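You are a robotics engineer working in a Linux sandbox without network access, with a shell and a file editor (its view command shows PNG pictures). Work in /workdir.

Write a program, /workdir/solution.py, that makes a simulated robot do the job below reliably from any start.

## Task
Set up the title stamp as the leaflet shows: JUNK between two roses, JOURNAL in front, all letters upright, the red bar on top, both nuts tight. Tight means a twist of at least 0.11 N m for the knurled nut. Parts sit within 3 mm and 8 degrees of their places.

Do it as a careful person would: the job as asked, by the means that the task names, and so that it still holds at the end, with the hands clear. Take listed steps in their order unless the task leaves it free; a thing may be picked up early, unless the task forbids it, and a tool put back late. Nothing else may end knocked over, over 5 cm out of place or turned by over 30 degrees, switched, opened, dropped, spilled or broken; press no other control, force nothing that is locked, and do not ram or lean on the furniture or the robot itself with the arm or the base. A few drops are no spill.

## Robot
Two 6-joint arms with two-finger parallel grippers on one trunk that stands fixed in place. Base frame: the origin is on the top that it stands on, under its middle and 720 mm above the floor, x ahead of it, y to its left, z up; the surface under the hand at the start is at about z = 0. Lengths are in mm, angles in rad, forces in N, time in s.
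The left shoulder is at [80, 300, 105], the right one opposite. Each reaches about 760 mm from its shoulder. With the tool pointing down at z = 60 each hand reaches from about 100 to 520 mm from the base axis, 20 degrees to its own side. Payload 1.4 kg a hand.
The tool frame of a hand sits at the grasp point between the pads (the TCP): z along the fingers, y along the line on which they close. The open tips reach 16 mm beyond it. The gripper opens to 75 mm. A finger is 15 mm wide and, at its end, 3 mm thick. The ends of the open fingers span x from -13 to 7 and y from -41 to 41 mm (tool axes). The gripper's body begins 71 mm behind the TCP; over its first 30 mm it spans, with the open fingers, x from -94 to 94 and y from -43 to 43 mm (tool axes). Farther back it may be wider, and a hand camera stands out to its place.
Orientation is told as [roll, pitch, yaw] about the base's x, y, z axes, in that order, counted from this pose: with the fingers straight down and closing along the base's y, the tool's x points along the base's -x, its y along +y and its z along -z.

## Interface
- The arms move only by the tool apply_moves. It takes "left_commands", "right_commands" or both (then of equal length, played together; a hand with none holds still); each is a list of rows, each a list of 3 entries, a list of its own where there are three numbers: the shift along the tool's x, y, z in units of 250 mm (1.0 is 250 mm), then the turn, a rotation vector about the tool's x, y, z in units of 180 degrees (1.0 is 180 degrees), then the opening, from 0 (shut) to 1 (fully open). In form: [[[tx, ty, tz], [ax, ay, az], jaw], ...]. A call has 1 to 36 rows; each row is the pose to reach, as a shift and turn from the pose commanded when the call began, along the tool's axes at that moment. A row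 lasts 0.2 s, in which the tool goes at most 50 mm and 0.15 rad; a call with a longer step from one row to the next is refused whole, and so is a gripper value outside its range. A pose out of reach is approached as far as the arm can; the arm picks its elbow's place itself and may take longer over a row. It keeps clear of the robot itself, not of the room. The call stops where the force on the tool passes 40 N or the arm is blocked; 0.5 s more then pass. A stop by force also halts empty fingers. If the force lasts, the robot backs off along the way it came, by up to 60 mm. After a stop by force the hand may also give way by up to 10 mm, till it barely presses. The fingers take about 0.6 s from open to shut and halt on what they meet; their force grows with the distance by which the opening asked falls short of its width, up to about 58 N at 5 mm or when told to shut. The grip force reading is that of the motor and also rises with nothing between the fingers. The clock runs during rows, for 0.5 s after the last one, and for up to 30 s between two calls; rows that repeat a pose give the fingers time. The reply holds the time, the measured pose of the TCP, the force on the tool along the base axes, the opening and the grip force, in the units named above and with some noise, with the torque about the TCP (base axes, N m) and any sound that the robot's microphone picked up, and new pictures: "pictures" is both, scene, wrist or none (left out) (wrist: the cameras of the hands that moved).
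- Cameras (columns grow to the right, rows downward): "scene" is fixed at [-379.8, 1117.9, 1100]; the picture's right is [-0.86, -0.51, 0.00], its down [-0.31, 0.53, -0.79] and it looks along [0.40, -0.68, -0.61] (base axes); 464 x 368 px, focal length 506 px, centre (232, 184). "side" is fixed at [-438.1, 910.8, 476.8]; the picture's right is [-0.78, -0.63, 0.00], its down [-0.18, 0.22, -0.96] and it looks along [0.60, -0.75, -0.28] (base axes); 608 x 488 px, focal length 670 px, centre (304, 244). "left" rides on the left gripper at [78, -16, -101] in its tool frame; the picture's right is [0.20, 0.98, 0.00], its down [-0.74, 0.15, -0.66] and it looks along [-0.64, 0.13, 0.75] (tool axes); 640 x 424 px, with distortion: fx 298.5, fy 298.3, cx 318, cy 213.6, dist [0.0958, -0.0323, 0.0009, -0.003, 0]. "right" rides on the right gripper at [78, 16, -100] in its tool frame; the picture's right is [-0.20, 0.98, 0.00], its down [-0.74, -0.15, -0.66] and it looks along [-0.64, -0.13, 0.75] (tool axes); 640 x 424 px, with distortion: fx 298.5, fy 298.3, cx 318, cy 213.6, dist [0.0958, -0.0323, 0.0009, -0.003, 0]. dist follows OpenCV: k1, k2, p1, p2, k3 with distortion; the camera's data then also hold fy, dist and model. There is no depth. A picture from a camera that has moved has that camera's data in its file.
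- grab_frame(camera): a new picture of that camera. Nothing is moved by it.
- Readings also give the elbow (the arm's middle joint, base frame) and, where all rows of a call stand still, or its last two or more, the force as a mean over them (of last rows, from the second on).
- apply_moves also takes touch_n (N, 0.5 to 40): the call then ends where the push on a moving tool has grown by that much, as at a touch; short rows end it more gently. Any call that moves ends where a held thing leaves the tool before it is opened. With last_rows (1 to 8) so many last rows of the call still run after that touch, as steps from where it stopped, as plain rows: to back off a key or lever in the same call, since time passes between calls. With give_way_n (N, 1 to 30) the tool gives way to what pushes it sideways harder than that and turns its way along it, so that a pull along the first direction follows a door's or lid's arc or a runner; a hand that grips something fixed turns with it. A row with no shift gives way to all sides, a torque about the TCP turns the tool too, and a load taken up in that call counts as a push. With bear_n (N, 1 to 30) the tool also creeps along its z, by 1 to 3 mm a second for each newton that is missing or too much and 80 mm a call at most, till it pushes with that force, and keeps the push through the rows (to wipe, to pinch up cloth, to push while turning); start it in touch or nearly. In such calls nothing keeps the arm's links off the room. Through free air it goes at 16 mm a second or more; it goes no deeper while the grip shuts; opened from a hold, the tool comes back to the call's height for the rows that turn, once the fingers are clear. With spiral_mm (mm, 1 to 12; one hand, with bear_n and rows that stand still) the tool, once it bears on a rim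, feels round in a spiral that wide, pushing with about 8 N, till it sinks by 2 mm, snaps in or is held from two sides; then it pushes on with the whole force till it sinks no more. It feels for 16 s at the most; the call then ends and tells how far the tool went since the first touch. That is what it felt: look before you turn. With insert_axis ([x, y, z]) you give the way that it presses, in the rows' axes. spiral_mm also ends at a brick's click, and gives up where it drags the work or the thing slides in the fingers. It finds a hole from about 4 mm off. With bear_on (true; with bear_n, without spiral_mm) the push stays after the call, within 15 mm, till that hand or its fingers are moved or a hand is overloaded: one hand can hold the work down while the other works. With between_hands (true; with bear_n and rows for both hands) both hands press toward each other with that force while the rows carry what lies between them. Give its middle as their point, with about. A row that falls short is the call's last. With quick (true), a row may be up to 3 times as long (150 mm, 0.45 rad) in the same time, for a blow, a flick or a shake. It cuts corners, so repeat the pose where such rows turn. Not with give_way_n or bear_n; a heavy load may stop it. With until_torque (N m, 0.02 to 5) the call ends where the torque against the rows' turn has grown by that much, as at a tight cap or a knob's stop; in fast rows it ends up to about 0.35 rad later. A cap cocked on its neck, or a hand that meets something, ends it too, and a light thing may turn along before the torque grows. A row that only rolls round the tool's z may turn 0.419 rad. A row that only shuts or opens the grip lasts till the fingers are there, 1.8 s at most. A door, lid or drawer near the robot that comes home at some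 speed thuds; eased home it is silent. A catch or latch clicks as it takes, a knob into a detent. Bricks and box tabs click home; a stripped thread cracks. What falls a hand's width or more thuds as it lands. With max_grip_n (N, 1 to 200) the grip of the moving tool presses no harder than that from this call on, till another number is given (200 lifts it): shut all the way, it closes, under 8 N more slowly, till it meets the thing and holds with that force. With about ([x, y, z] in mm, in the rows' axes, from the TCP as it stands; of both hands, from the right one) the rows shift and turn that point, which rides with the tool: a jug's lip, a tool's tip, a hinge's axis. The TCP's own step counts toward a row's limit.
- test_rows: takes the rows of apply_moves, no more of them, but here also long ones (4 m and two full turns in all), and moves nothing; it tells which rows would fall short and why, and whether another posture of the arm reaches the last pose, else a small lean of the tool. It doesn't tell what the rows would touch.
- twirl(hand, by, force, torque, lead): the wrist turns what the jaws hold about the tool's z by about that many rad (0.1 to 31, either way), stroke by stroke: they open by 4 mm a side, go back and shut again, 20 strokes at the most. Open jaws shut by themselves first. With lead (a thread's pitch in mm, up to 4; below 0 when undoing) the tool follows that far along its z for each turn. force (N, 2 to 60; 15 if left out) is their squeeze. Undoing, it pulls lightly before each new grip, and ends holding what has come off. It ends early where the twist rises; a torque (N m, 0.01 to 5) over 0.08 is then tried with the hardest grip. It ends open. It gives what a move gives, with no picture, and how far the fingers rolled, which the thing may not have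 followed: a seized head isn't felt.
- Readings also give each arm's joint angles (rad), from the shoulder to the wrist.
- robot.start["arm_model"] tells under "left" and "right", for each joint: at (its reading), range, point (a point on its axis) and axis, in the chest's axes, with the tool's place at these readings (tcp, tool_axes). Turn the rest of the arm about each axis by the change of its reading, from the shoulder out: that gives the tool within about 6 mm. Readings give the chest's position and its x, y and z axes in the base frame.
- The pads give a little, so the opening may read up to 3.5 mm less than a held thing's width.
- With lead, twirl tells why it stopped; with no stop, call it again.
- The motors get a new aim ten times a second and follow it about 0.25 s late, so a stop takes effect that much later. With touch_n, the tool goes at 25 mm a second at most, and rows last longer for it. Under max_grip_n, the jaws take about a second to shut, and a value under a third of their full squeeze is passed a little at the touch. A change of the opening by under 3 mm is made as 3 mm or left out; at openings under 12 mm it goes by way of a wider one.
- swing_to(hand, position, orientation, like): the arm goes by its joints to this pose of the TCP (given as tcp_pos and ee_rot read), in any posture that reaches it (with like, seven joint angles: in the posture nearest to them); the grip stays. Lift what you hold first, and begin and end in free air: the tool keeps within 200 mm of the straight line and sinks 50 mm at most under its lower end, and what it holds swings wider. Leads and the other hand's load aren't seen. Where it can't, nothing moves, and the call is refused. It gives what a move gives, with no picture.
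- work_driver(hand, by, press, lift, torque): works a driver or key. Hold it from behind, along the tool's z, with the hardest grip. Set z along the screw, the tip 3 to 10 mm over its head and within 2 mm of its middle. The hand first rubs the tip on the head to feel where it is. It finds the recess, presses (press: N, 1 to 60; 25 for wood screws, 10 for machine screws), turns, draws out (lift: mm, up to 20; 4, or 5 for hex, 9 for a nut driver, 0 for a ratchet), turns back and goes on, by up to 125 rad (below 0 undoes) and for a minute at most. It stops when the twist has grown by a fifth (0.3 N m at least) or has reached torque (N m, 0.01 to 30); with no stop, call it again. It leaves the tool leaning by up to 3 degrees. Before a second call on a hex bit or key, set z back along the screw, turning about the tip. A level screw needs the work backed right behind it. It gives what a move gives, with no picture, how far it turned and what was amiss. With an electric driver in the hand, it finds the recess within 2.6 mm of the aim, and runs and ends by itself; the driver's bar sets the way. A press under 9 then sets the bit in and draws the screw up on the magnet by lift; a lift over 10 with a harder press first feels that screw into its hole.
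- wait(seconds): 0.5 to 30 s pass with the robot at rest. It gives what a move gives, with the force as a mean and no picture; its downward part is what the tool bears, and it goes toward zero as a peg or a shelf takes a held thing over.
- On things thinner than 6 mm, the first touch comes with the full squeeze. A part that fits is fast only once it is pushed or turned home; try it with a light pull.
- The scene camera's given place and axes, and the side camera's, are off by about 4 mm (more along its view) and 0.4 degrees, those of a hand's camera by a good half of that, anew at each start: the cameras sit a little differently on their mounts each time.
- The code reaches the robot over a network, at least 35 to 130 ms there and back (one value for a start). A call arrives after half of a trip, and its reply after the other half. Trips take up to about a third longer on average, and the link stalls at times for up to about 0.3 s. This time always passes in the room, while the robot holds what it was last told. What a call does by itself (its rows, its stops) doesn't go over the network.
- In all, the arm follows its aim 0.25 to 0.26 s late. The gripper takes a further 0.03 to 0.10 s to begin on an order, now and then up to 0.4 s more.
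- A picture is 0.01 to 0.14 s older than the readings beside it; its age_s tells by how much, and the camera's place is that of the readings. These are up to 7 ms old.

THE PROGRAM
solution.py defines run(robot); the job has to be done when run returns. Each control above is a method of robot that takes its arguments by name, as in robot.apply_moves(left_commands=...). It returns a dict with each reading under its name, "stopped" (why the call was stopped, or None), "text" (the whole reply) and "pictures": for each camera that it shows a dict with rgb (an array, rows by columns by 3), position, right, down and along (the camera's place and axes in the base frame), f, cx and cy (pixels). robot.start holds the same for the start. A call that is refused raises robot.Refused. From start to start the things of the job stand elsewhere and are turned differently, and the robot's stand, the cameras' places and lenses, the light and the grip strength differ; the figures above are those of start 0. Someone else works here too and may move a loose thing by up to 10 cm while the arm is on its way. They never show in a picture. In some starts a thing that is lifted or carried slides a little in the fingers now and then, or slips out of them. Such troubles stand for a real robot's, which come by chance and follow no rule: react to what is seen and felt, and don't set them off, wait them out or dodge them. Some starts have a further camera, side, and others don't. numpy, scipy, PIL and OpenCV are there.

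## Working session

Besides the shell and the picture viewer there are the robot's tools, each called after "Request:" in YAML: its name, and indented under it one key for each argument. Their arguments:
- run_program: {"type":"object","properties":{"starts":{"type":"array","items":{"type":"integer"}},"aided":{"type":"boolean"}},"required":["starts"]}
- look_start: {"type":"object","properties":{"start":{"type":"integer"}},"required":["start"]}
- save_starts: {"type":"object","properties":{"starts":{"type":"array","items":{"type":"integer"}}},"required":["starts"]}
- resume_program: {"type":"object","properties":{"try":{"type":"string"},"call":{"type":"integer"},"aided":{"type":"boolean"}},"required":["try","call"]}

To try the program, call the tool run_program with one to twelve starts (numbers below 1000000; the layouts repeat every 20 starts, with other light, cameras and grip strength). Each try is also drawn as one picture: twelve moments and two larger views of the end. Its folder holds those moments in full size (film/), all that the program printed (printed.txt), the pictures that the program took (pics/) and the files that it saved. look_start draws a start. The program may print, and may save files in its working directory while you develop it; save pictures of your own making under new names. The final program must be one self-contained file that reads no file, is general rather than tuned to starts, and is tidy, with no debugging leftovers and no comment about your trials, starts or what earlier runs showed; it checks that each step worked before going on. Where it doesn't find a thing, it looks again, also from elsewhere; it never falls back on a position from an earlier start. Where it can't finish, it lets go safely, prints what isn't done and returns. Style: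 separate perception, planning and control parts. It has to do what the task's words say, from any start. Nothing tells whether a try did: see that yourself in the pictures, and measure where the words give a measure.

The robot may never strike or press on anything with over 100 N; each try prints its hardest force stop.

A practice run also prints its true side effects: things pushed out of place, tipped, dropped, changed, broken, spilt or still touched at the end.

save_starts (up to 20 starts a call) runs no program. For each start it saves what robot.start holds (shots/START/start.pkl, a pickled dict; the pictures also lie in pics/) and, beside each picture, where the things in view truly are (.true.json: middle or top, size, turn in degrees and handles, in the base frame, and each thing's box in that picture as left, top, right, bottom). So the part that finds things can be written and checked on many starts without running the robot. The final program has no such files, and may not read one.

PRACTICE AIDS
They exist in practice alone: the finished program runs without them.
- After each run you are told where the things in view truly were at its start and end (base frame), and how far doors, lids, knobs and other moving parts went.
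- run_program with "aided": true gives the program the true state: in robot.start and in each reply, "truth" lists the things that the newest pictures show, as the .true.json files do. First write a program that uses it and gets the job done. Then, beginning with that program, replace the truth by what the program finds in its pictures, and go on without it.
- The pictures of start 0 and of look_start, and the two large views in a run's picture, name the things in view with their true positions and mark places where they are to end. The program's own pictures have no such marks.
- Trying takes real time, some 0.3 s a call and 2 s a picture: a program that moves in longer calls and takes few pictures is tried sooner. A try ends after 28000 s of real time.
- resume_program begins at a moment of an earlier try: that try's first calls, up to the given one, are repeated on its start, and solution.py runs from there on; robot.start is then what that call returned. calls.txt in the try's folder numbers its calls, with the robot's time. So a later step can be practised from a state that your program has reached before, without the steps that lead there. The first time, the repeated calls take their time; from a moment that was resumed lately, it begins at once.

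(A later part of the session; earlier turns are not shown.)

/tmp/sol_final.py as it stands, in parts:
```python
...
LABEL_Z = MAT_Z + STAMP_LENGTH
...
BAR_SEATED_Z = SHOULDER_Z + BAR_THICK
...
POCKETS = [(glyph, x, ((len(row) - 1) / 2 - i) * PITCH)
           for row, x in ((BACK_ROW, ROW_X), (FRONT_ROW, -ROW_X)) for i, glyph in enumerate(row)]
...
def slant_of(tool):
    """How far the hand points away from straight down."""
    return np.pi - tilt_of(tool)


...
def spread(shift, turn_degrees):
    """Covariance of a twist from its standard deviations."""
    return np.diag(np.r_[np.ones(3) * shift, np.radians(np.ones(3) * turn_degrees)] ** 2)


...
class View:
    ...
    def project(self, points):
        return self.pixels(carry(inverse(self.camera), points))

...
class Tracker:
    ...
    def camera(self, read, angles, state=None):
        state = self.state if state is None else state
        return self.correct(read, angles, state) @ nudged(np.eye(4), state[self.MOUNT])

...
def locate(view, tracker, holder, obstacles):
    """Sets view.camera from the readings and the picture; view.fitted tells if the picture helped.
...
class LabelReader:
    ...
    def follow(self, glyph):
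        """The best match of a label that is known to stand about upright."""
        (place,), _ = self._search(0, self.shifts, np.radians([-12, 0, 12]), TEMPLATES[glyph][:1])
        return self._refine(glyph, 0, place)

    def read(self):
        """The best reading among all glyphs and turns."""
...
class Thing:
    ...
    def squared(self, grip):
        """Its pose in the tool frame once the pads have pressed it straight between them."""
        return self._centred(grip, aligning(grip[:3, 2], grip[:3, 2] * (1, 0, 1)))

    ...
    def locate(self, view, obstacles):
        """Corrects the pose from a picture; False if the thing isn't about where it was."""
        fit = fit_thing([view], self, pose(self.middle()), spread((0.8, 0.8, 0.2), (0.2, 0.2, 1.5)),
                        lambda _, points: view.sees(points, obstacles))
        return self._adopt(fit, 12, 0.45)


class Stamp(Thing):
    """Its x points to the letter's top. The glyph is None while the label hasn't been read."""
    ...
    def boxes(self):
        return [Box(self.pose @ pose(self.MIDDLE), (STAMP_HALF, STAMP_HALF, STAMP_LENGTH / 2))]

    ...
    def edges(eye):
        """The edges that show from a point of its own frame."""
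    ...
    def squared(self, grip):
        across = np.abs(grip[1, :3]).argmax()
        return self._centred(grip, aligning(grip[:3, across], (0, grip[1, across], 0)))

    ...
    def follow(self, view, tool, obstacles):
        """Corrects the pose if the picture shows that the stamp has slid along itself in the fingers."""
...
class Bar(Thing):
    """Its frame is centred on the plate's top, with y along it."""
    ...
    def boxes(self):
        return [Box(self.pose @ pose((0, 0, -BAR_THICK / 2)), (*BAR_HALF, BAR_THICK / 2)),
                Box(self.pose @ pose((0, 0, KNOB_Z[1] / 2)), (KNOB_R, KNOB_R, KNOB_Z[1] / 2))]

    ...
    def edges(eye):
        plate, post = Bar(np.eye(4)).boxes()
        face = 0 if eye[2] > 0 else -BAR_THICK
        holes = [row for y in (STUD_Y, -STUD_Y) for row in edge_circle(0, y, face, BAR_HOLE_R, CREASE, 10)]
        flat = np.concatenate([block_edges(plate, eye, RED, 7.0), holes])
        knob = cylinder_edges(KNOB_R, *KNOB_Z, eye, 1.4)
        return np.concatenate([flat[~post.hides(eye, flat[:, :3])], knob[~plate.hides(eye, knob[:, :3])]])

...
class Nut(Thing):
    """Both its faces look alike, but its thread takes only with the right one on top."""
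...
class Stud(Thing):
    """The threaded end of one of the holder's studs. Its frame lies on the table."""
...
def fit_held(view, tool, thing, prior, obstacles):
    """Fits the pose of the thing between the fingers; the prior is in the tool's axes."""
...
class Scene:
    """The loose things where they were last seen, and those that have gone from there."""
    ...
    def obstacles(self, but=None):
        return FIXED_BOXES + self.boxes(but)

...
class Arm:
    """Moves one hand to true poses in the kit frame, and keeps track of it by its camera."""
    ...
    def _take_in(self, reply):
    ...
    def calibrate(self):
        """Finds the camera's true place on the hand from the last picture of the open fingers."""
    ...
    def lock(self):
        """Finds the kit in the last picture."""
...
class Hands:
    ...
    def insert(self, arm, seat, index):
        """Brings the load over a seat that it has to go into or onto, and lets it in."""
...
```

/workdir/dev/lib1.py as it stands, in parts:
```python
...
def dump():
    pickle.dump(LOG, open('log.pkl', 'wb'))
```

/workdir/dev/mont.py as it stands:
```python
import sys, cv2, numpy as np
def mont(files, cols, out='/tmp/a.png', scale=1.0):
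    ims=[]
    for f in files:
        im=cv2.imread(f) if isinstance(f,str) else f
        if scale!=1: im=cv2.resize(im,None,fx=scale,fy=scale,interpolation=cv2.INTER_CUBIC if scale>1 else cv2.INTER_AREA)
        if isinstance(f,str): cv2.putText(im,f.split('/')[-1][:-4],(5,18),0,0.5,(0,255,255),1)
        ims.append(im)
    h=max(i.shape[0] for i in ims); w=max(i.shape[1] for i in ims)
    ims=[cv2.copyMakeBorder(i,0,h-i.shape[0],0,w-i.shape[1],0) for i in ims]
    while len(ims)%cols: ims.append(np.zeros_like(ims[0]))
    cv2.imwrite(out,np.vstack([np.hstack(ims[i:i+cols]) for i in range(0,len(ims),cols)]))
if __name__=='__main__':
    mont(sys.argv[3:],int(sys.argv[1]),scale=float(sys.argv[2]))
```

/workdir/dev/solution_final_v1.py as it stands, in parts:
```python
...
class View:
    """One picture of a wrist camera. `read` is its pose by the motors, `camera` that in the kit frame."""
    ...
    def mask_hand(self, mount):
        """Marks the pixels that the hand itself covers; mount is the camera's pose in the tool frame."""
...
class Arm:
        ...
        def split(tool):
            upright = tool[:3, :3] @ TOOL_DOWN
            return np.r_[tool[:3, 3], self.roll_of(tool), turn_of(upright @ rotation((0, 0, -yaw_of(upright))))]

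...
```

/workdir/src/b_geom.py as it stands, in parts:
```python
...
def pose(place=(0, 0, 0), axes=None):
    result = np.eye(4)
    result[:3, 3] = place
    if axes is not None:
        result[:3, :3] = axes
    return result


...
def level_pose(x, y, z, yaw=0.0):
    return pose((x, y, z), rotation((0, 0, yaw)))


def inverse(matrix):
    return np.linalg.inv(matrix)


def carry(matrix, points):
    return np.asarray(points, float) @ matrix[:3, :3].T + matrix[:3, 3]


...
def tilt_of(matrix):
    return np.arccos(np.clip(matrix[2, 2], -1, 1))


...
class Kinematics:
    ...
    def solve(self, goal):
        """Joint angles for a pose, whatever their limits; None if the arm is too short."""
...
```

```bash
cd /workdir; sed -n '/^class Kinematics/,$p' src/b_geom.py; cat > dev/emul.py <<'EOF'
import sys, json, glob, pickle, numpy as np, cv2
sys.path.insert(0,'/workdir/dev')
import importlib
S=importlib.import_module(sys.argv[1] if len(sys.argv)>1 else 'solution_final_v1')
globals().update({k:v for k,v in vars(S).items() if not k.startswith('__')})
np.set_printoptions(suppress=True, linewidth=200, precision=1)
D=pickle.load(open('/workdir/runs/030_start1114/log.pkl','rb'))
class R: start=D['start']
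scene=Scene()
def reply(arm, run, n, width):
    f=f'/workdir/runs/{run}/pics/{n:03d}_{arm.side}'
    c=json.load(open(f+'.json')); c['rgb']=cv2.imread(f+'.png')[:,:,::-1]
    axes=Rotation.from_matrix(np.transpose([c['right'],c['down'],c['along']])).as_matrix()
    tool=pose(c['position'],axes)@inverse(arm.nominal)
    a=np.zeros(7); a[arm.kinematics.joints]=arm.kinematics.solve(tool)
    return {'pictures':{arm.side:c}, arm.side+'_width':width, arm.side+'_joint angles':a}
def make(side, run, first):
    arm=Arm(R,side,scene); print('cal',arm.calibrate())
    arm._take_in(reply(arm,run,first[0],0)); print('lock',arm.lock())
    for n in first[1:]:
        try: arm._take_in(reply(arm,run,n,0))
        except FileNotFoundError: pass
    return arm
def draw(view, things, name):
    im=cv2.resize((view.image[:,:,::-1]*255).astype(np.uint8),None,fx=4,fy=4,interpolation=cv2.INTER_CUBIC)
    for t,col in things:
        e=t.edges(carry(inverse(t.pose),view.camera[:3,3]))
        for p in view.project(carry(t.pose,e[:,:3])):
            cv2.circle(im,tuple(np.round((p+0.5)*4).astype(int)),1,col,-1)
    im=im[4*110:4*240,4*250:4*390].copy(); cv2.putText(im,name,(5,16),0,0.6,(0,255,255),1)
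    return im
EOF
cat > /tmp/e1.py <<'EOF'
exec(open('/workdir/dev/emul.py').read())
from mont import mont
run='029_start1114'
arm=make('left',run,list(range(1,30)))
scene.things=[Stamp(level_pose(x,y,LABEL_Z),g) for g,x,y in POCKETS]+[Bar(pose((-1,1,BAR_SEATED_Z)))]
for n in (442,478,480,482,496): arm._take_in(reply(arm,run,n,0))
nut=Nut(pose((105,156,17))); scene.things.append(nut)
for n in (497,498,499,500):
    arm._take_in(reply(arm,run,n,38)); print(n, arm.view.fitted, arm.tool[:3,3], scene.locate(nut,arm.view), nut.pose[:3,3])
arm._take_in(reply(arm,run,501,23))
def note():
    arm.grip=nut.squared(inverse(arm.tool)@nut.pose); nut.pose=arm.tool@arm.grip
note(); scene.locate(nut,arm.view); note(); arm.load=nut
stud=Stud(scene.holder.pose@pose((0,82,0))); ims=[]
for n in range(502,558):
    try: r=reply(arm,run,n,23)
    except FileNotFoundError: continue
    arm._take_in(r)
    nut.follow(arm.view,arm.tool,scene.obstacles(but=nut)); arm.grip=inverse(arm.tool)@nut.pose
    h=scene.holder.locate(arm.view,scene.boxes()); s=stud.locate(arm.view,scene.boxes()) if n>502 else None
    print(n,arm.view.fitted,'tool',arm.tool[:3,3],'nut',carry(nut.pose,(0,0,-11)),f'tilt {np.degrees(tilt_of(nut.pose)):.1f}','grip',arm.grip[:3,3],'holder',h,carry(scene.holder.pose,(0,82,0))[:2],'stud',s,stud.pose[:2,3])
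    if n in(503,513,519,521,522,531): ims.append(draw(arm.view,[(nut,(0,255,0)),(stud,(255,255,0))],str(n)))
mont(ims,3,'/tmp/c3.png',0.75)
EOF
python3 /tmp/e1.py
```

```text
class Kinematics:
    """Forward and inverse kinematics of one arm, from the model that the robot gives."""

    def __init__(self, start, side):
        model = start["arm_model"][side]
        self.joints = [i for i, axis in enumerate(model["axis"]) if np.linalg.norm(axis) > 0.5]
        chest = pose(start["chest position"], np.transpose(start["chest axes"]))
        self.rest = np.array(model["at"])[self.joints]
        self.limits = np.array(model["range"])[self.joints]
        self.points = carry(chest, np.array(model["point"])[self.joints])
        axes = np.array(model["axis"])[self.joints] @ chest[:3, :3].T
        self.axes = axes / np.linalg.norm(axes, axis=1, keepdims=True)
        tool_axes = Rotation.from_matrix(np.transpose(model["tool_axes"])).as_matrix()
        self.tool = chest @ pose(model["tcp"], tool_axes)

    def chain(self, angles):
        """The tool's pose, and each joint's axis and a point on it."""
        link, axes, points = np.eye(4), [], []
        for axis, point, angle in zip(self.axes, self.points, angles - self.rest):
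            axes.append(link[:3, :3] @ axis)
            points.append(carry(link, point))
            turn = rotation(axis * angle)
            link = link @ pose(point - turn @ point, turn)
        return link @ self.tool, np.array(axes), np.array(points)

    def forward(self, angles):
        return self.chain(angles)[0]

    def solve(self, goal):
        """Joint angles for a pose, whatever their limits; None if the arm is too short."""
        bearing = np.arctan2(*(goal[:2, 3] - self.points[0, :2])[::-1])
        angles = self.rest.copy()
        angles[0] = bearing * self.axes[0, 2]
        angles[5] = wrapped(yaw_of(goal[:3, :3] @ TOOL_DOWN) - bearing) * np.sign(self.axes[5, 2])
        weight = np.array([1, 1, 1, 200, 200, 200.0])
        for _ in range(25):
            tool, axes, points = self.chain(angles)
            error = twist_to(tool, goal) * weight
            if np.linalg.norm(error) < 0.02:
                return angles
            jacobian = np.c_[np.cross(axes, tool[:3, 3] - points), axes].T * weight[:, None]
            step = np.linalg.solve(jacobian.T @ jacobian + np.eye(6), jacobian.T @ error)
            angles = angles + step * min(1.0, 0.4 / np.abs(step).max())
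        return None

    def margin(self, angles):
        return min((angles - self.limits[:, 0]).min(), (self.limits[:, 1] - angles).min())


cal True
lock True
497 True [104.5 154.2  52.1] True [104.9 155.6  17. ]
498 True [103.8 157.4  24. ] True [105.  155.8  17. ]
499 True [106.3 156.6  23.9] True [104.8 155.8  17. ]
500 True [105.9 156.3  23.9] True [104.9 155.8  17. ]
502 True tool [104.  155.9  47.3] nut [104.6 155.9  29.1] tilt 0.2 grip [-0.7 -0.   7.2] holder False [ 0. 82.] stud None [ 0. 82.]
503 True tool [ -1.9  81.2 107.5] nut [-1.7 80.7 89.2] tilt 0.5 grip [-0.7 -0.   7.2] holder True [-0.4 82. ] stud True [-0.3 82.9]
504 True tool [-2.9 85.2 89. ] nut [-2.6 84.6 70.8] tilt 0.1 grip [-0.7 -0.   7.2] holder True [-0.3 82. ] stud False [-0.3 82.9]
505 True tool [-1.1 83.8 84.9] nut [-0.8 83.2 66.7] tilt 0.1 grip [-0.7 -0.   7.2] holder True [-0.3 82. ] stud False [-0.3 82.9]
506 True tool [ 0.1 84.  84.8] nut [ 0.5 83.5 66.6] tilt 0.3 grip [-0.7 -0.   7.2] holder True [-0.4 81.9] stud False [-0.3 82.9]
507 True tool [ 0.2 84.  84.9] nut [ 0.6 83.4 66.6] tilt 0.3 grip [-0.7 -0.   7.2] holder True [-0.4 81.9] stud False [-0.3 82.9]
508 True tool [ 0.8 83.4 85.6] nut [ 1.1 82.8 67.3] tilt 0.1 grip [-0.7 -0.   7.2] holder True [-0.5 81.9] stud False [-0.3 82.9]
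509 True tool [ 0.9 83.1 86.1] nut [ 1.3 82.5 67.9] tilt 0.2 grip [-0.7 -0.   7.2] holder True [-0.5 81.9] stud False [-0.3 82.9]
511 True tool [-1.7 84.6 85.5] nut [-1.3 84.1 67.3] tilt 0.2 grip [-0.7 -0.   7.2] holder True [-0.4 81.9] stud False [-0.3 82.9]
512 True tool [-1.9 85.2 81.8] nut [-1.6 84.6 63.5] tilt 0.3 grip [-0.7 -0.   7.2] holder True [-0.4 81.9] stud False [-0.3 82.9]
513 True tool [  0.7  81.9 109. ] nut [ 1.  81.4 90.8] tilt 0.2 grip [-0.7 -0.   7.2] holder True [-0.5 81.9] stud True [-0.3 82.6]
514 True tool [-2.5 84.5 87.4] nut [-2.1 83.9 69.1] tilt 0.0 grip [-0.7 -0.   7.2] holder True [-0.4 81.9] stud False [-0.3 82.6]
515 True tool [-2.  83.4 85.3] nut [-1.7 82.9 67.1] tilt 0.3 grip [-0.7 -0.   7.2] holder True [-0.4 81.9] stud False [-0.3 82.6]
516 True tool [-0.4 81.4 85.1] nut [ 0.  80.8 66.9] tilt 0.3 grip [-0.7 -0.   7.2] holder True [-0.5 81.9] stud False [-0.3 82.6]
517 True tool [-1.  82.9 85.1] nut [-0.7 82.4 66.9] tilt 0.1 grip [-0.7 -0.   7.2] holder True [-0.3 81.9] stud False [-0.3 82.6]
518 True tool [-1.6 85.  81.7] nut [-1.3 84.5 63.5] tilt 0.1 grip [-0.7 -0.   7.2] holder True [-0.4 82. ] stud False [-0.3 82.6]
519 True tool [-1.6 85.3 81.6] nut [-1.6 84.7 63.4] tilt 1.0 grip [-0.7 -0.   7.2] holder True [-0.5 82. ] stud False [-0.3 82.6]
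521 True tool [  4.8  80.2 106.9] nut [ 5.3 79.5 88.7] tilt 0.7 grip [-0.7 -0.   7.2] holder True [-0.5 82. ] stud True [-0.5 82.8]
522 True tool [  0.4  83.6 110. ] nut [ 0.8 83.1 91.8] tilt 0.3 grip [-0.7 -0.   7.2] holder True [-0.5 82. ] stud True [-1.3 83.8]
523 True tool [-3.7 87.2 86.2] nut [-3.4 86.8 67.9] tilt 0.4 grip [-0.7 -0.   7.2] holder True [-0.4 82. ] stud False [-1.3 83.8]
524 True tool [-1.5 85.6 85.2] nut [-1.1 85.1 67. ] tilt 0.3 grip [-0.7 -0.   7.2] holder True [-0.3 81.9] stud False [-1.3 83.8]
525 True tool [-1.1 85.5 85.4] nut [-0.7 84.9 67.2] tilt 0.3 grip [-0.7 -0.   7.2] holder True [-0.4 82. ] stud False [-1.3 83.8]
526 True tool [-1.5 85.2 86. ] nut [-1.1 84.6 67.8] tilt 0.2 grip [-0.7 -0.   7.2] holder True [-0.3 82. ] stud False [-1.3 83.8]
527 True tool [-1.3 84.9 86. ] nut [-1.  84.3 67.7] tilt 0.1 grip [-0.7 -0.   7.2] holder True [-0.4 82. ] stud False [-1.3 83.8]
528 True tool [-1.3 84.8 86. ] nut [-1.  84.3 67.7] tilt 0.1 grip [-0.7 -0.   7.2] holder True [-0.4 81.9] stud False [-1.3 83.8]
529 True tool [-1.3 84.8 86. ] nut [-1.  84.2 67.8] tilt 0.1 grip [-0.7 -0.   7.2] holder True [-0.4 82. ] stud False [-1.3 83.8]
530 True tool [-2.2 86.  81.4] nut [-1.9 85.4 63.2] tilt 0.2 grip [-0.7 -0.   7.2] holder True [-0.4 82. ] stud False [-1.3 83.8]
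531 True tool [ -1.8  85.5 106.5] nut [-1.5 85.  88.3] tilt 0.2 grip [-0.7 -0.   7.2] holder True [-0.4 82. ] stud False [-1.3 83.8]
532 True tool [ -1.8  85.4 109.8] nut [-1.5 84.8 91.6] tilt 0.1 grip [-0.7 -0.   7.2] holder True [-0.5 82. ] stud True [-1.4 83.8]
533 True tool [-4.  85.6 89.8] nut [-3.7 85.1 71.5] tilt 0.2 grip [-0.7 -0.   7.2] holder True [-0.4 81.9] stud False [-1.4 83.8]
534 True tool [-1.8 83.2 84.4] nut [-1.5 82.7 66.1] tilt 0.2 grip [-0.7 -0.   7.2] holder True [-0.4 81.9] stud False [-1.4 83.8]
535 True tool [-0.  83.3 84.5] nut [ 0.3 82.7 66.2] tilt 0.1 grip [-0.7 -0.   7.2] holder True [-0.4 81.9] stud False [-1.4 83.8]
536 True tool [ 0.2 82.8 85.6] nut [ 0.6 82.2 67.4] tilt 0.1 grip [-0.7 -0.   7.2] holder True [-0.4 81.9] stud False [-1.4 83.8]
537 True tool [-0.2 83.3 86.3] nut [ 0.1 82.7 68.1] tilt 0.2 grip [-0.7 -0.   7.2] holder True [-0.4 81.9] stud False [-1.4 83.8]
538 True tool [-2.2 84.  86.4] nut [-1.9 83.5 68.2] tilt 0.1 grip [-0.7 -0.   7.2] holder True [-0.4 81.9] stud False [-1.4 83.8]
539 True tool [-2.2 84.  86.4] nut [-1.8 83.5 68.2] tilt 0.0 grip [-0.7 -0.   7.2] holder True [-0.4 81.9] stud False [-1.4 83.8]
540 True tool [-2.7 84.7 81. ] nut [-1.5 82.9 63.6] tilt 9.7 grip [-0.3  0.2  6.6] holder True [-0.4 82. ] stud False [-1.4 83.8]
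541 True tool [-2.  84.8 81. ] nut [-0.9 83.2 63.6] tilt 8.9 grip [-0.3  0.2  6.6] holder True [-0.3 81.9] stud False [-1.4 83.8]
543 True tool [  2.2  77.1 106. ] nut [ 2.1 77.5 88.4] tilt 1.4 grip [-0.3  0.2  6.6] holder True [-0.3 81.9] stud True [-1.8 83.8]
544 True tool [ -0.2  80.9 108.3] nut [-0.5 81.7 90.8] tilt 0.2 grip [-0.3  0.2  6.6] holder True [-0.2 81.9] stud False [-1.8 83.8]
545 True tool [-2.7 84.3 85.6] nut [-3.  85.3 68.1] tilt 0.4 grip [-0.3  0.2  6.6] holder True [-0.3 82. ] stud False [-1.8 83.8]
546 True tool [-1.5 84.3 85.2] nut [-1.7 85.2 67.7] tilt 0.2 grip [-0.3  0.2  6.6] holder True [-0.2 82. ] stud False [-1.8 83.8]
547 True tool [-0.4 83.8 84.4] nut [-0.5 84.7 66.8] tilt 0.3 grip [-0.3  0.2  6.6] holder True [-0.2 82. ] stud False [-1.8 83.8]
548 True tool [ 0.5 82.6 85.9] nut [ 0.4 83.4 68.3] tilt 0.5 grip [-0.3  0.2  6.6] holder True [-0.2 81.9] stud False [-1.8 83.8]
549 True tool [-0.  83.1 85. ] nut [-0.2 84.  67.5] tilt 0.1 grip [-0.3  0.2  6.6] holder True [-0.2 82. ] stud False [-1.8 83.8]
550 True tool [-0.7 83.9 84.6] nut [-0.9 84.9 67.1] tilt 0.2 grip [-0.3  0.2  6.6] holder True [-0.2 82. ] stud False [-1.8 83.8]
551 True tool [-0.1 83.3 85.5] nut [-0.3 84.2 68. ] tilt 0.2 grip [-0.3  0.2  6.6] holder True [-0.2 82. ] stud False [-1.8 83.8]
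552 True tool [-1.3 84.5 81.6] nut [-1.5 85.5 64.1] tilt 0.2 grip [-0.3  0.2  6.6] holder True [-0.3 82. ] stud False [-1.8 83.8]
553 True tool [ -0.3  83.1 107.5] nut [-0.5 84.1 90. ] tilt 0.2 grip [-0.3  0.2  6.6] holder True [-0.2 81.9] stud False [-1.8 83.8]
554 True tool [-2.9 83.8 88.1] nut [-3.  84.8 70.5] tilt 0.2 grip [-0.3  0.2  6.6] holder True [-0.2 82. ] stud False [-1.8 83.8]
555 True tool [-2.4 82.4 85.1] nut [-2.6 83.2 67.5] tilt 0.2 grip [-0.3  0.2  6.6] holder True [-0.2 82. ] stud False [-1.8 83.8]
556 True tool [-2.5 82.5 80.6] nut [-2.7 83.4 63.1] tilt 0.1 grip [-0.3  0.2  6.6] holder True [-0.3 81.9] stud False [-1.8 83.8]
557 True tool [-2.8 83.  80.4] nut [-2.9 84.1 62.9] tilt 0.9 grip [-0.3  0.2  6.6] holder True [-0.4 82. ] stud False [-1.8 83.8]
```

```bash
cd /workdir; ls -d runs/*/log.pkl | sed 's/_start.*//' | sort | uniq -c | tr '\n' ' '; grep -l "class Stud" runs/*/solution.py | sed 's/_start.*//' | sort -u | tr '\n' ' '; echo; sed -n 25,42p src/a_head.py; nproc; df -h /workdir | tail -1
```

```text
      1 runs/003       1 runs/004      12 runs/005       1 runs/006       2 runs/007       1 runs/008       1 runs/009       1 runs/010       1 runs/011       1 runs/012       6 runs/013      12 runs/014       1 runs/015       8 runs/016       1 runs/017       2 runs/018       1 runs/019      12 runs/020      12 runs/021      12 runs/022       4 runs/023       1 runs/024      10 runs/025       1 runs/026       1 runs/027       4 runs/030 runs/018 runs/019 runs/020 runs/021 runs/022 runs/023 runs/024 runs/025 runs/026 runs/027 runs/028 runs/029 runs/030 
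MAT_X, MAT_Y = (-95.0, 165.0), (-390.0, 390.0)
GRID_X, GRID_Y = np.arange(-84.9, 160, 20), np.arange(-379.9, 381, 20)
HOLDER_HALF, HOLDER_Z, HOLDER_PLAY = (38.0, 95.0), 22.0, 1.8
POCKET_HALF, PITCH, ROW_X = 8.4, 19.0, 21.0
STUD_Y, SHOULDER_R, SHOULDER_Z, THREAD_R, STUD_Z = 82.0, 6.5, 48.0, 3.0, 64.5
RACK_HALF, RACK_Z = (14.0, 90.0), 15.0
RACKS = [(x, y) for x in (-25.0, 35.0) for y in (220.0, -220.0)]
STAMP_HALF, STAMP_LENGTH, RUBBER_HALF, RUBBER_THICK = 7.0, 42.0, 6.3, 2.5
LABEL_Z = MAT_Z + STAMP_LENGTH
BAR_HALF, BAR_THICK, BAR_HOLE_R, BAR_RESTING_Z = (17.0, 95.0), 5.0, 3.4, 19.0
KNOB_R, KNOB_Z = 11.0, (14.0, 29.0)        # heights above the bar's top
NUT_R, NUT_HOLE_R, NUT_HEIGHT = 12.0, 3.1, 11.0
PILOT, LEAD = 5.0, 1.0      # how far a nut slides onto its stud before the thread takes; the thread's pitch
BAR_SEATED_Z = SHOULDER_Z + BAR_THICK
NUT_STARTED_Z, NUT_DOWN_Z = STUD_Z - PILOT + NUT_HEIGHT, BAR_SEATED_Z + NUT_HEIGHT
# The cleats round the holder and the bar's stands: middle, half sizes and top.
BLOCKS = ([(x, y, (4, 15), 17) for x in (43, -43) for y in (73, -73)] + [(0, y, (20, 4), 17) for y in (100, -100)]
          + [(110, y, (14, 4), 14) for y in (50, -50)])
2
/dev/vda        252G   29G   54G  35% /
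```

View /tmp/c3.png

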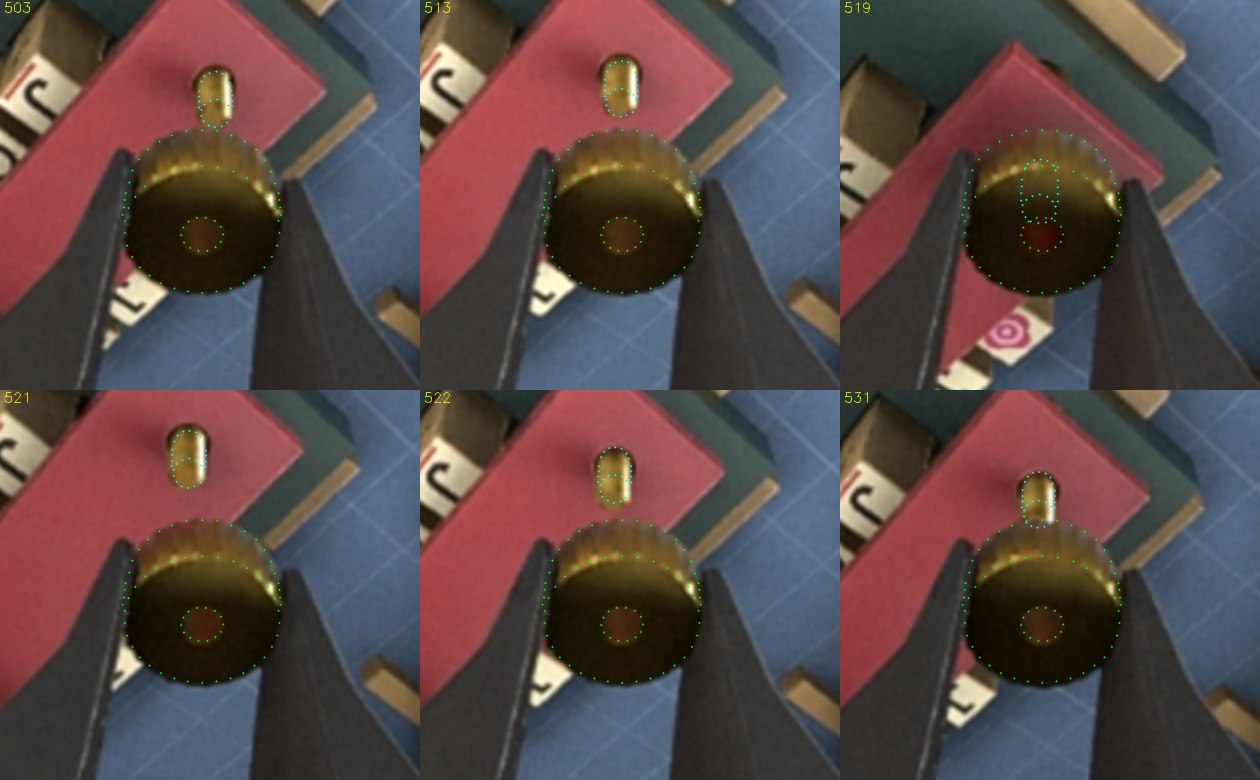

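```bash
cd /workdir; cat > dev/nutstat.py <<'EOF'
import sys, glob, pickle, numpy as np, cv2
sys.path.insert(0,'/workdir/dev')
from solution_final_v1 import *
out=[]
for f in sys.argv[2:]:
    try: D=pickle.load(open(f,'rb'))
    except Exception as e: print(f,e); continue
    L=[e for e in D['log'] if 'side' in e]
    seqs=[];cur=[]
    for e in L:
        if e.get('load')=='knurled nut':
            cur.append(e)
        elif cur: seqs.append(cur); cur=[]
    for s in seqs:
        rows=[]
        for e in s:
            if e['camera'] is None: continue
            nut=[t for t in e['things'] if t['held']][0]['pose']
            m=carry(nut,(0,0,-11))
            if abs(m[0])>10 or abs(abs(m[1])-82)>10 or m[2]<50: continue
            p=e['r']['pictures'][e['side']]
            rows.append(dict(n=e['n'],m=m,nut=nut,kw={k:v for k,v in e['kw'].items() if 'commands' not in k},stopped=e['r']['stopped'],holder=e['holder'],side=e['side'],
                 camera=e['camera'],mount=e['mount'],tool=e['tool'],command=e['command'],r={k:v for k,v in e['r'].items() if k not in('pictures','truth')},pic=p if m[2]>80 else None,
                 things=[(t['cls'],t['pose']) for t in e['things']]))
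        if rows: out.append((f.split('/')[1],rows))
pickle.dump(out,open(sys.argv[1],'wb')); print(len(out))
EOF
time python3 dev/nutstat.py /tmp/nuts.pkl runs/02[0-7]*/log.pkl runs/030*/log.pkl; ls -la /tmp/nuts.pkl
cat > /tmp/s1.py <<'EOF'
import sys, pickle, numpy as np, cv2
sys.path.insert(0,'/workdir/dev')
from solution_final_v1 import *
np.set_printoptions(suppress=True, linewidth=200, precision=2)
N=pickle.load(open(sys.argv[1] if len(sys.argv)>1 else '/tmp/nuts.pkl','rb'))
EH=[];ES=[];DES=[];cnt=[]
for name,rows in N:
    last=rows[-1]; y=82*np.sign(last['m'][1])
    ins=[r for r in rows if r['m'][2]<61.5 and 'bear_n' not in r['kw']]
    eye=rows[0]['camera'][:2,3]-np.array([0,y]); u=eye/np.linalg.norm(eye); B=np.array([u,(-u[1],u[0])])
    if not ins: print('never in',name,len(rows)); continue
    ref=ins[-1]['m'][:2]
    EH.append(B@(carry(ins[-1]['holder'],(0,y,0))[:2]-ref))
    r=rows[0]
    if r['pic'] is not None:
        v=View({**r['pic'],'rgb':cv2.imdecode(r['pic']['rgb'],1)},r['side'],r['r']); v.mask_hand(r['mount']); v.camera=r['camera']
        st=Stud(r['holder']@pose((0,y,0)))
        if st.locate(v,Nut(r['nut']).boxes()): ES.append(np.r_[B@(st.pose[:2,3]-ref),EH[-1]])
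    k=0
    for a,b in zip(rows,rows[1:]):
        if 65.3<a['m'][2]<71 and b['m'][2]<65 and a['m'][2]-b['m'][2]>2 and 'bear_n' not in b['kw']:
            DES.append(np.r_[B@(a['m'][:2]-ref),B@(b['m'][:2]-ref),b['m'][2]<62.5,a['m'][2]]); k+=1
    cnt.append(k)
EH=np.array(EH);ES=np.array(ES);DES=np.array(DES)
print('n',len(EH),'holder err (toward eye, across)',EH.mean(0),EH.std(0),np.abs(EH).max(0))
print('n',len(ES),'stud err',ES.mean(0),ES.std(0),np.abs(ES).max(0))
print('descents per insertion',np.bincount(cnt))
ok=DES[:,4]>0
print('ok',ok.sum(),DES[ok,:2].mean(0),DES[ok,:2].std(0)); print('fail',(~ok).sum(),DES[~ok,:2].mean(0),DES[~ok,:2].std(0),'land',DES[~ok,2:4].mean(0),DES[~ok,2:4].std(0))
print(np.round(DES[~ok][:,[0,1,2,3,5]],1))
for lo,hi in((-3,-1),(-1,-0.5),(-0.5,0),(0,0.5),(0.5,1),(1,3)):
    s=(DES[:,0]>=lo)&(DES[:,0]<hi); print(lo,hi,s.sum(),ok[s].mean() if s.any() else '')
EOF
python3 /tmp/s1.py
```

```text
106
-rw-r--r-- 1 agent agent 86815541 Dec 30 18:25 /tmp/nuts.pkl
never in 020_start15 16
never in 021_start22 1
never in 021_start24 1
never in 021_start26 34
never in 021_start26 1
never in 021_start31 47
never in 021_start32 23
never in 022_start50 1
never in 025_start43 1
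never in 025_start56 1
never in 025_start56 1
never in 025_start57 1
never in 025_start58 1
never in 030_start1113 16
n 92 holder err (toward eye, across) [0.12 0.07] [0.58 0.28] [3.27 1.09]
n 77 stud err [ 0.46 -0.03  0.08  0.09] [0.69 0.34 0.57 0.27] [3.29 0.88 3.27 1.09]
descents per insertion [ 0 68 19  3  2]
ok 92 [0.47 0.02] [0.73 0.47]
fail 31 [ 0.9  -0.11] [0.83 0.67] land [ 1.89 -0.12] [0.99 0.74]
[[ 1.1 -0.4  1.7 -0.6 67.1]
 [ 1.2  1.8  0.8  1.8 67.7]
 [-2.2 -0.6 -1.9 -0.5 68.4]
 [-0.  -0.6  1.6 -0.7 67.4]
 [-0.1 -0.4  2.4  0.1 67.3]
 [ 1.2  0.2  1.4  1.1 66.6]
 [ 0.9  0.2  3.5 -0.4 67.4]
 [ 1.7 -0.6  2.1 -0.4 67.7]
 [ 0.8  0.1  2.1  0.3 67.8]
 [ 1.3 -0.1  2.1 -0.6 68.1]
 [ 0.9 -0.6  1.2 -0.7 67.1]
 [-0.3  0.3  1.1 -0.1 67.4]
 [ 0.4 -0.4  2.6 -0.1 66.5]
 [ 2.7  0.8  1.5  0.2 69.7]
 [ 0.9 -0.   2.4  0.3 67.4]
 [ 1.5 -0.7  2.1 -0.7 67.5]
 [ 1.4 -0.7  2.  -0.8 67.1]
 [ 0.8 -0.3  1.7 -0.5 66.1]
 [ 1.6 -0.5  3.  -0.  69.1]
 [ 0.2 -0.5  1.9 -1.1 67.5]
 [ 1.7 -0.5  2.4 -0.6 67.3]
 [ 0.9 -0.4  3.5 -0.6 67.9]
 [ 1.5 -0.   2.8 -0.8 67.9]
 [ 0.5 -0.1  2.6  0.2 67.3]
 [ 1.2  0.3  2.2  0.3 67. ]
 [ 1.9  0.4  2.3  1.1 67.5]
 [ 1.4  1.5  2.9  1.6 67.2]
 [ 1.  -0.9  2.1 -0.5 67.4]
 [ 0.8  1.2  0.8  1.  69. ]
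 [ 0.6 -1.1  0.8 -1.  67.1]
 [ 0.4 -0.6  1.3 -0.7 68.9]]
-3 -1 4 0.75
-1 -0.5 3 1.0
-0.5 0 12 0.75
0 0.5 36 0.8888888888888888
0.5 1 36 0.75
1 3 32 0.5625
real	0m18.092s
user	0m7.175s
sys	0m3.100s
```

```bash
cd /workdir; cat > /tmp/e2.py <<'EOF'
exec(open('/workdir/dev/emul.py').read())
from mont import mont
run='029_start1114'
import os
nums=sorted(int(os.path.basename(f)[:3]) for f in glob.glob(f'/workdir/runs/{run}/pics/*_right.png'))
arm=make('right',run,nums[1:14])
scene.things=[Stamp(level_pose(x,y,LABEL_Z),g) for g,x,y in POCKETS]+[Bar(pose((-1,0,BAR_SEATED_Z)))]
for n in (445,475): arm._take_in(reply(arm,run,n,0))
nut=Nut(pose((106,-137,17))); scene.things.append(nut)
for n in (808,809,810,811,812):
    arm._take_in(reply(arm,run,n,38)); print(n, arm.view.fitted, arm.tool[:3,3], scene.locate(nut,arm.view), nut.pose[:3,3])
arm._take_in(reply(arm,run,813,22.6))
def note():
    arm.grip=nut.squared(inverse(arm.tool)@nut.pose); nut.pose=arm.tool@arm.grip
note(); scene.locate(nut,arm.view); note(); arm.load=nut
stud=Stud(scene.holder.pose@pose((0,-82,0))); ims=[]
for n in range(814,841):
    try: r=reply(arm,run,n,22.6)
    except FileNotFoundError: continue
    arm._take_in(r)
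    fit=fit_held(arm.view,arm.tool,nut,spread((0.2, 0.2, 3), (0.5, 7, 0.5)),scene.obstacles(but=nut))
    nut.follow(arm.view,arm.tool,scene.obstacles(but=nut)); arm.grip=inverse(arm.tool)@nut.pose
    h=scene.holder.locate(arm.view,scene.boxes()); s=stud.locate(arm.view,scene.boxes()) if n>814 else None
    print(n,'tool',arm.tool[:3,3],f'slant {np.degrees(slant_of(arm.tool)):.0f}','nut',carry(nut.pose,(0,0,-11)),f'tilt {np.degrees(tilt_of(nut.pose)):.1f}','grip',arm.grip[:3,3],f'fit dz {fit.values[2]:.1f} sw {np.degrees(fit.values[4]):.0f} n {fit.count} s {fit.support:.2f}','holder',carry(scene.holder.pose,(0,-82,0))[:2],'stud',s,stud.pose[:2,3])
    if n in(820,821,822,831,833,840): ims.append(draw(arm.view,[(nut,(0,255,0)),(stud,(255,255,0))],str(n)))
mont(ims,3,'/tmp/c3.png',0.75)
EOF
python3 /tmp/e2.py
```

```text
cal True
lock True
808 True [ 109.6 -137.7   53. ] True [ 106. -137.   17.]
809 True [ 106.7 -136.8   49.4] True [ 106. -137.   17.]
810 True [ 106.8 -136.6   27.6] True [ 106.1 -137.2   17. ]
811 True [ 105.  -138.    23.7] True [ 106.1 -137.    17. ]
812 True [ 106.5 -136.5   24.6] True [ 106.  -136.9   17. ]
814 tool [ 106.5 -135.3   48.2] slant 0 nut [ 106.6 -135.    29.8] tilt 0.3 grip [-0.3  0.   7.4] fit dz -0.8 sw 3 n 42 s 0.67 holder [ -0.6 -82.1] stud None [  0. -82.]
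815 tool [ -2.3 -82.2 107.7] slant 1 nut [ -2.  -81.7  89.3] tilt 0.3 grip [-0.3  0.   7.4] fit dz -0.7 sw 3 n 42 s 0.67 holder [ -1.5 -82.3] stud False [  0. -82.]
816 tool [ -1.6 -85.9  87.9] slant 0 nut [ -1.4 -85.5  69.5] tilt 0.1 grip [-0.3  0.   7.4] fit dz -0.7 sw 3 n 48 s 0.76 holder [ -1.5 -82.4] stud False [  0. -82.]
817 tool [  0.9 -83.6  84.8] slant 0 nut [  1.1 -83.4  66.4] tilt 0.4 grip [-0.3  0.   7.4] fit dz -0.7 sw 3 n 47 s 0.75 holder [ -1.5 -82.4] stud False [  0. -82.]
818 tool [  0.5 -82.5  85.4] slant 0 nut [  0.8 -82.2  67. ] tilt 0.2 grip [-0.3  0.   7.4] fit dz -0.7 sw 3 n 50 s 0.79 holder [ -1.5 -82.4] stud False [  0. -82.]
819 tool [ -0.  -81.8  86.8] slant 0 nut [  0.2 -81.4  68.4] tilt 0.2 grip [-0.3  0.   7.4] fit dz -0.7 sw 3 n 48 s 0.76 holder [ -1.5 -82.4] stud False [  0. -82.]
820 tool [ -0.8 -82.6  86.1] slant 0 nut [ -0.6 -82.3  67.7] tilt 0.0 grip [-0.3  0.   7.4] fit dz -0.7 sw 3 n 45 s 0.71 holder [ -1.5 -82.4] stud False [  0. -82.]
821 tool [ -1.5 -84.3  81.4] slant 0 nut [ -0.4 -83.1  61.6] tilt 9.7 grip [ 0.3 -0.2  8.9] fit dz 1.5 sw -10 n 37 s 0.59 holder [ -1.3 -82.4] stud False [  0. -82.]
822 tool [  0.4 -79.7 111. ] slant 9 nut [ -0.2 -81.   91.3] tilt 0.8 grip [ 0.3 -0.2  8.9] fit dz -0.3 sw 0 n 28 s 0.44 holder [ -1.  -82.4] stud False [  0. -82.]
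823 tool [ -0.7 -80.   89. ] slant 9 nut [ -1.5 -81.5  69.3] tilt 0.1 grip [ 0.3 -0.2  8.9] fit dz 0.0 sw -1 n 39 s 0.61 holder [ -1.  -82.4] stud False [  0. -82.]
824 tool [ -1.1 -80.6  85.7] slant 10 nut [ -1.9 -82.2  65.9] tilt 0.2 grip [ 0.3 -0.2  8.9] fit dz 0.1 sw -3 n 42 s 0.66 holder [ -1.  -82.4] stud False [  0. -82.]
825 tool [ -0.2 -80.6  85.9] slant 10 nut [ -0.9 -82.2  66.1] tilt 0.1 grip [ 0.3 -0.2  8.9] fit dz 0.2 sw -3 n 38 s 0.59 holder [ -0.9 -82.4] stud False [  0. -82.]
826 tool [  1.6 -80.7  86.5] slant 9 nut [  1.1 -82.3  66.8] tilt 0.5 grip [ 0.3 -0.2  8.9] fit dz 0.2 sw -2 n 41 s 0.64 holder [ -0.9 -82.4] stud False [  0. -82.]
827 tool [  1.5 -80.9  86.5] slant 9 nut [  0.9 -82.5  66.8] tilt 0.5 grip [ 0.3 -0.2  8.9] fit dz 0.1 sw -1 n 33 s 0.52 holder [ -0.9 -82.4] stud False [  0. -82.]
828 tool [  0.8 -80.7  87. ] slant 9 nut [  0.2 -82.3  67.3] tilt 0.3 grip [ 0.3 -0.2  8.9] fit dz 0.1 sw -3 n 32 s 0.50 holder [ -0.8 -82.4] stud False [  0. -82.]
830 tool [  0.7 -81.   86.9] slant 9 nut [  0.1 -82.5  67.2] tilt 0.3 grip [ 0.3 -0.2  8.9] fit dz 0.0 sw -1 n 39 s 0.61 holder [ -1.  -82.5] stud False [  0. -82.]
831 tool [ -0.3 -82.5  81.1] slant 9 nut [ -0.9 -84.   61.3] tilt 0.3 grip [ 0.3 -0.2  8.9] fit dz 0.3 sw -5 n 48 s 0.75 holder [ -0.9 -82.4] stud False [  0. -82.]
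832 tool [ -0.4 -82.1  81.1] slant 10 nut [ -1.1 -83.8  61.3] tilt 0.3 grip [ 0.3 -0.2  8.9] fit dz 0.3 sw -4 n 43 s 0.67 holder [ -0.9 -82.4] stud False [  0. -82.]
833 tool [  1.6 -77.8 109.2] slant 9 nut [  1.  -79.2  89.5] tilt 0.6 grip [ 0.3 -0.2  8.9] fit dz -0.2 sw -1 n 30 s 0.47 holder [ -0.9 -82.4] stud False [  0. -82.]
834 tool [ -0.9 -81.1 110.7] slant 9 nut [ -1.6 -82.6  91. ] tilt 0.4 grip [ 0.3 -0.2  8.9] fit dz -0.0 sw -2 n 28 s 0.44 holder [ -1.  -82.4] stud False [  0. -82.]
835 tool [ -3.4 -85.1  86.8] slant 10 nut [ -4.2 -86.7  67. ] tilt 0.1 grip [ 0.3 -0.2  8.9] fit dz 0.1 sw -4 n 39 s 0.61 holder [ -1.1 -82.4] stud False [  0. -82.]
836 tool [ -0.9 -82.8  87.1] slant 9 nut [ -1.5 -84.3  67.3] tilt 0.4 grip [ 0.3 -0.2  8.9] fit dz 0.1 sw -2 n 40 s 0.62 holder [ -1.  -82.4] stud False [  0. -82.]
837 tool [ -1.3 -84.   86.3] slant 9 nut [ -1.9 -85.6  66.5] tilt 0.2 grip [ 0.3 -0.2  8.9] fit dz 0.1 sw -3 n 39 s 0.61 holder [ -1.  -82.4] stud False [  0. -82.]
838 tool [ -0.  -82.2  87.5] slant 9 nut [ -0.6 -83.7  67.8] tilt 0.6 grip [ 0.3 -0.2  8.9] fit dz 0.2 sw -2 n 41 s 0.64 holder [ -0.9 -82.4] stud False [  0. -82.]
839 tool [ -1.  -83.3  86.9] slant 9 nut [ -1.6 -84.9  67.1] tilt 0.3 grip [ 0.3 -0.2  8.9] fit dz 0.1 sw -2 n 35 s 0.55 holder [ -1.  -82.4] stud False [  0. -82.]
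840 tool [ -1.7 -84.3  81. ] slant 9 nut [ -2.3 -85.8  61.3] tilt 0.4 grip [ 0.3 -0.2  8.9] fit dz 0.5 sw -5 n 44 s 0.69 holder [ -1.1 -82.4] stud False [  0. -82.]
```

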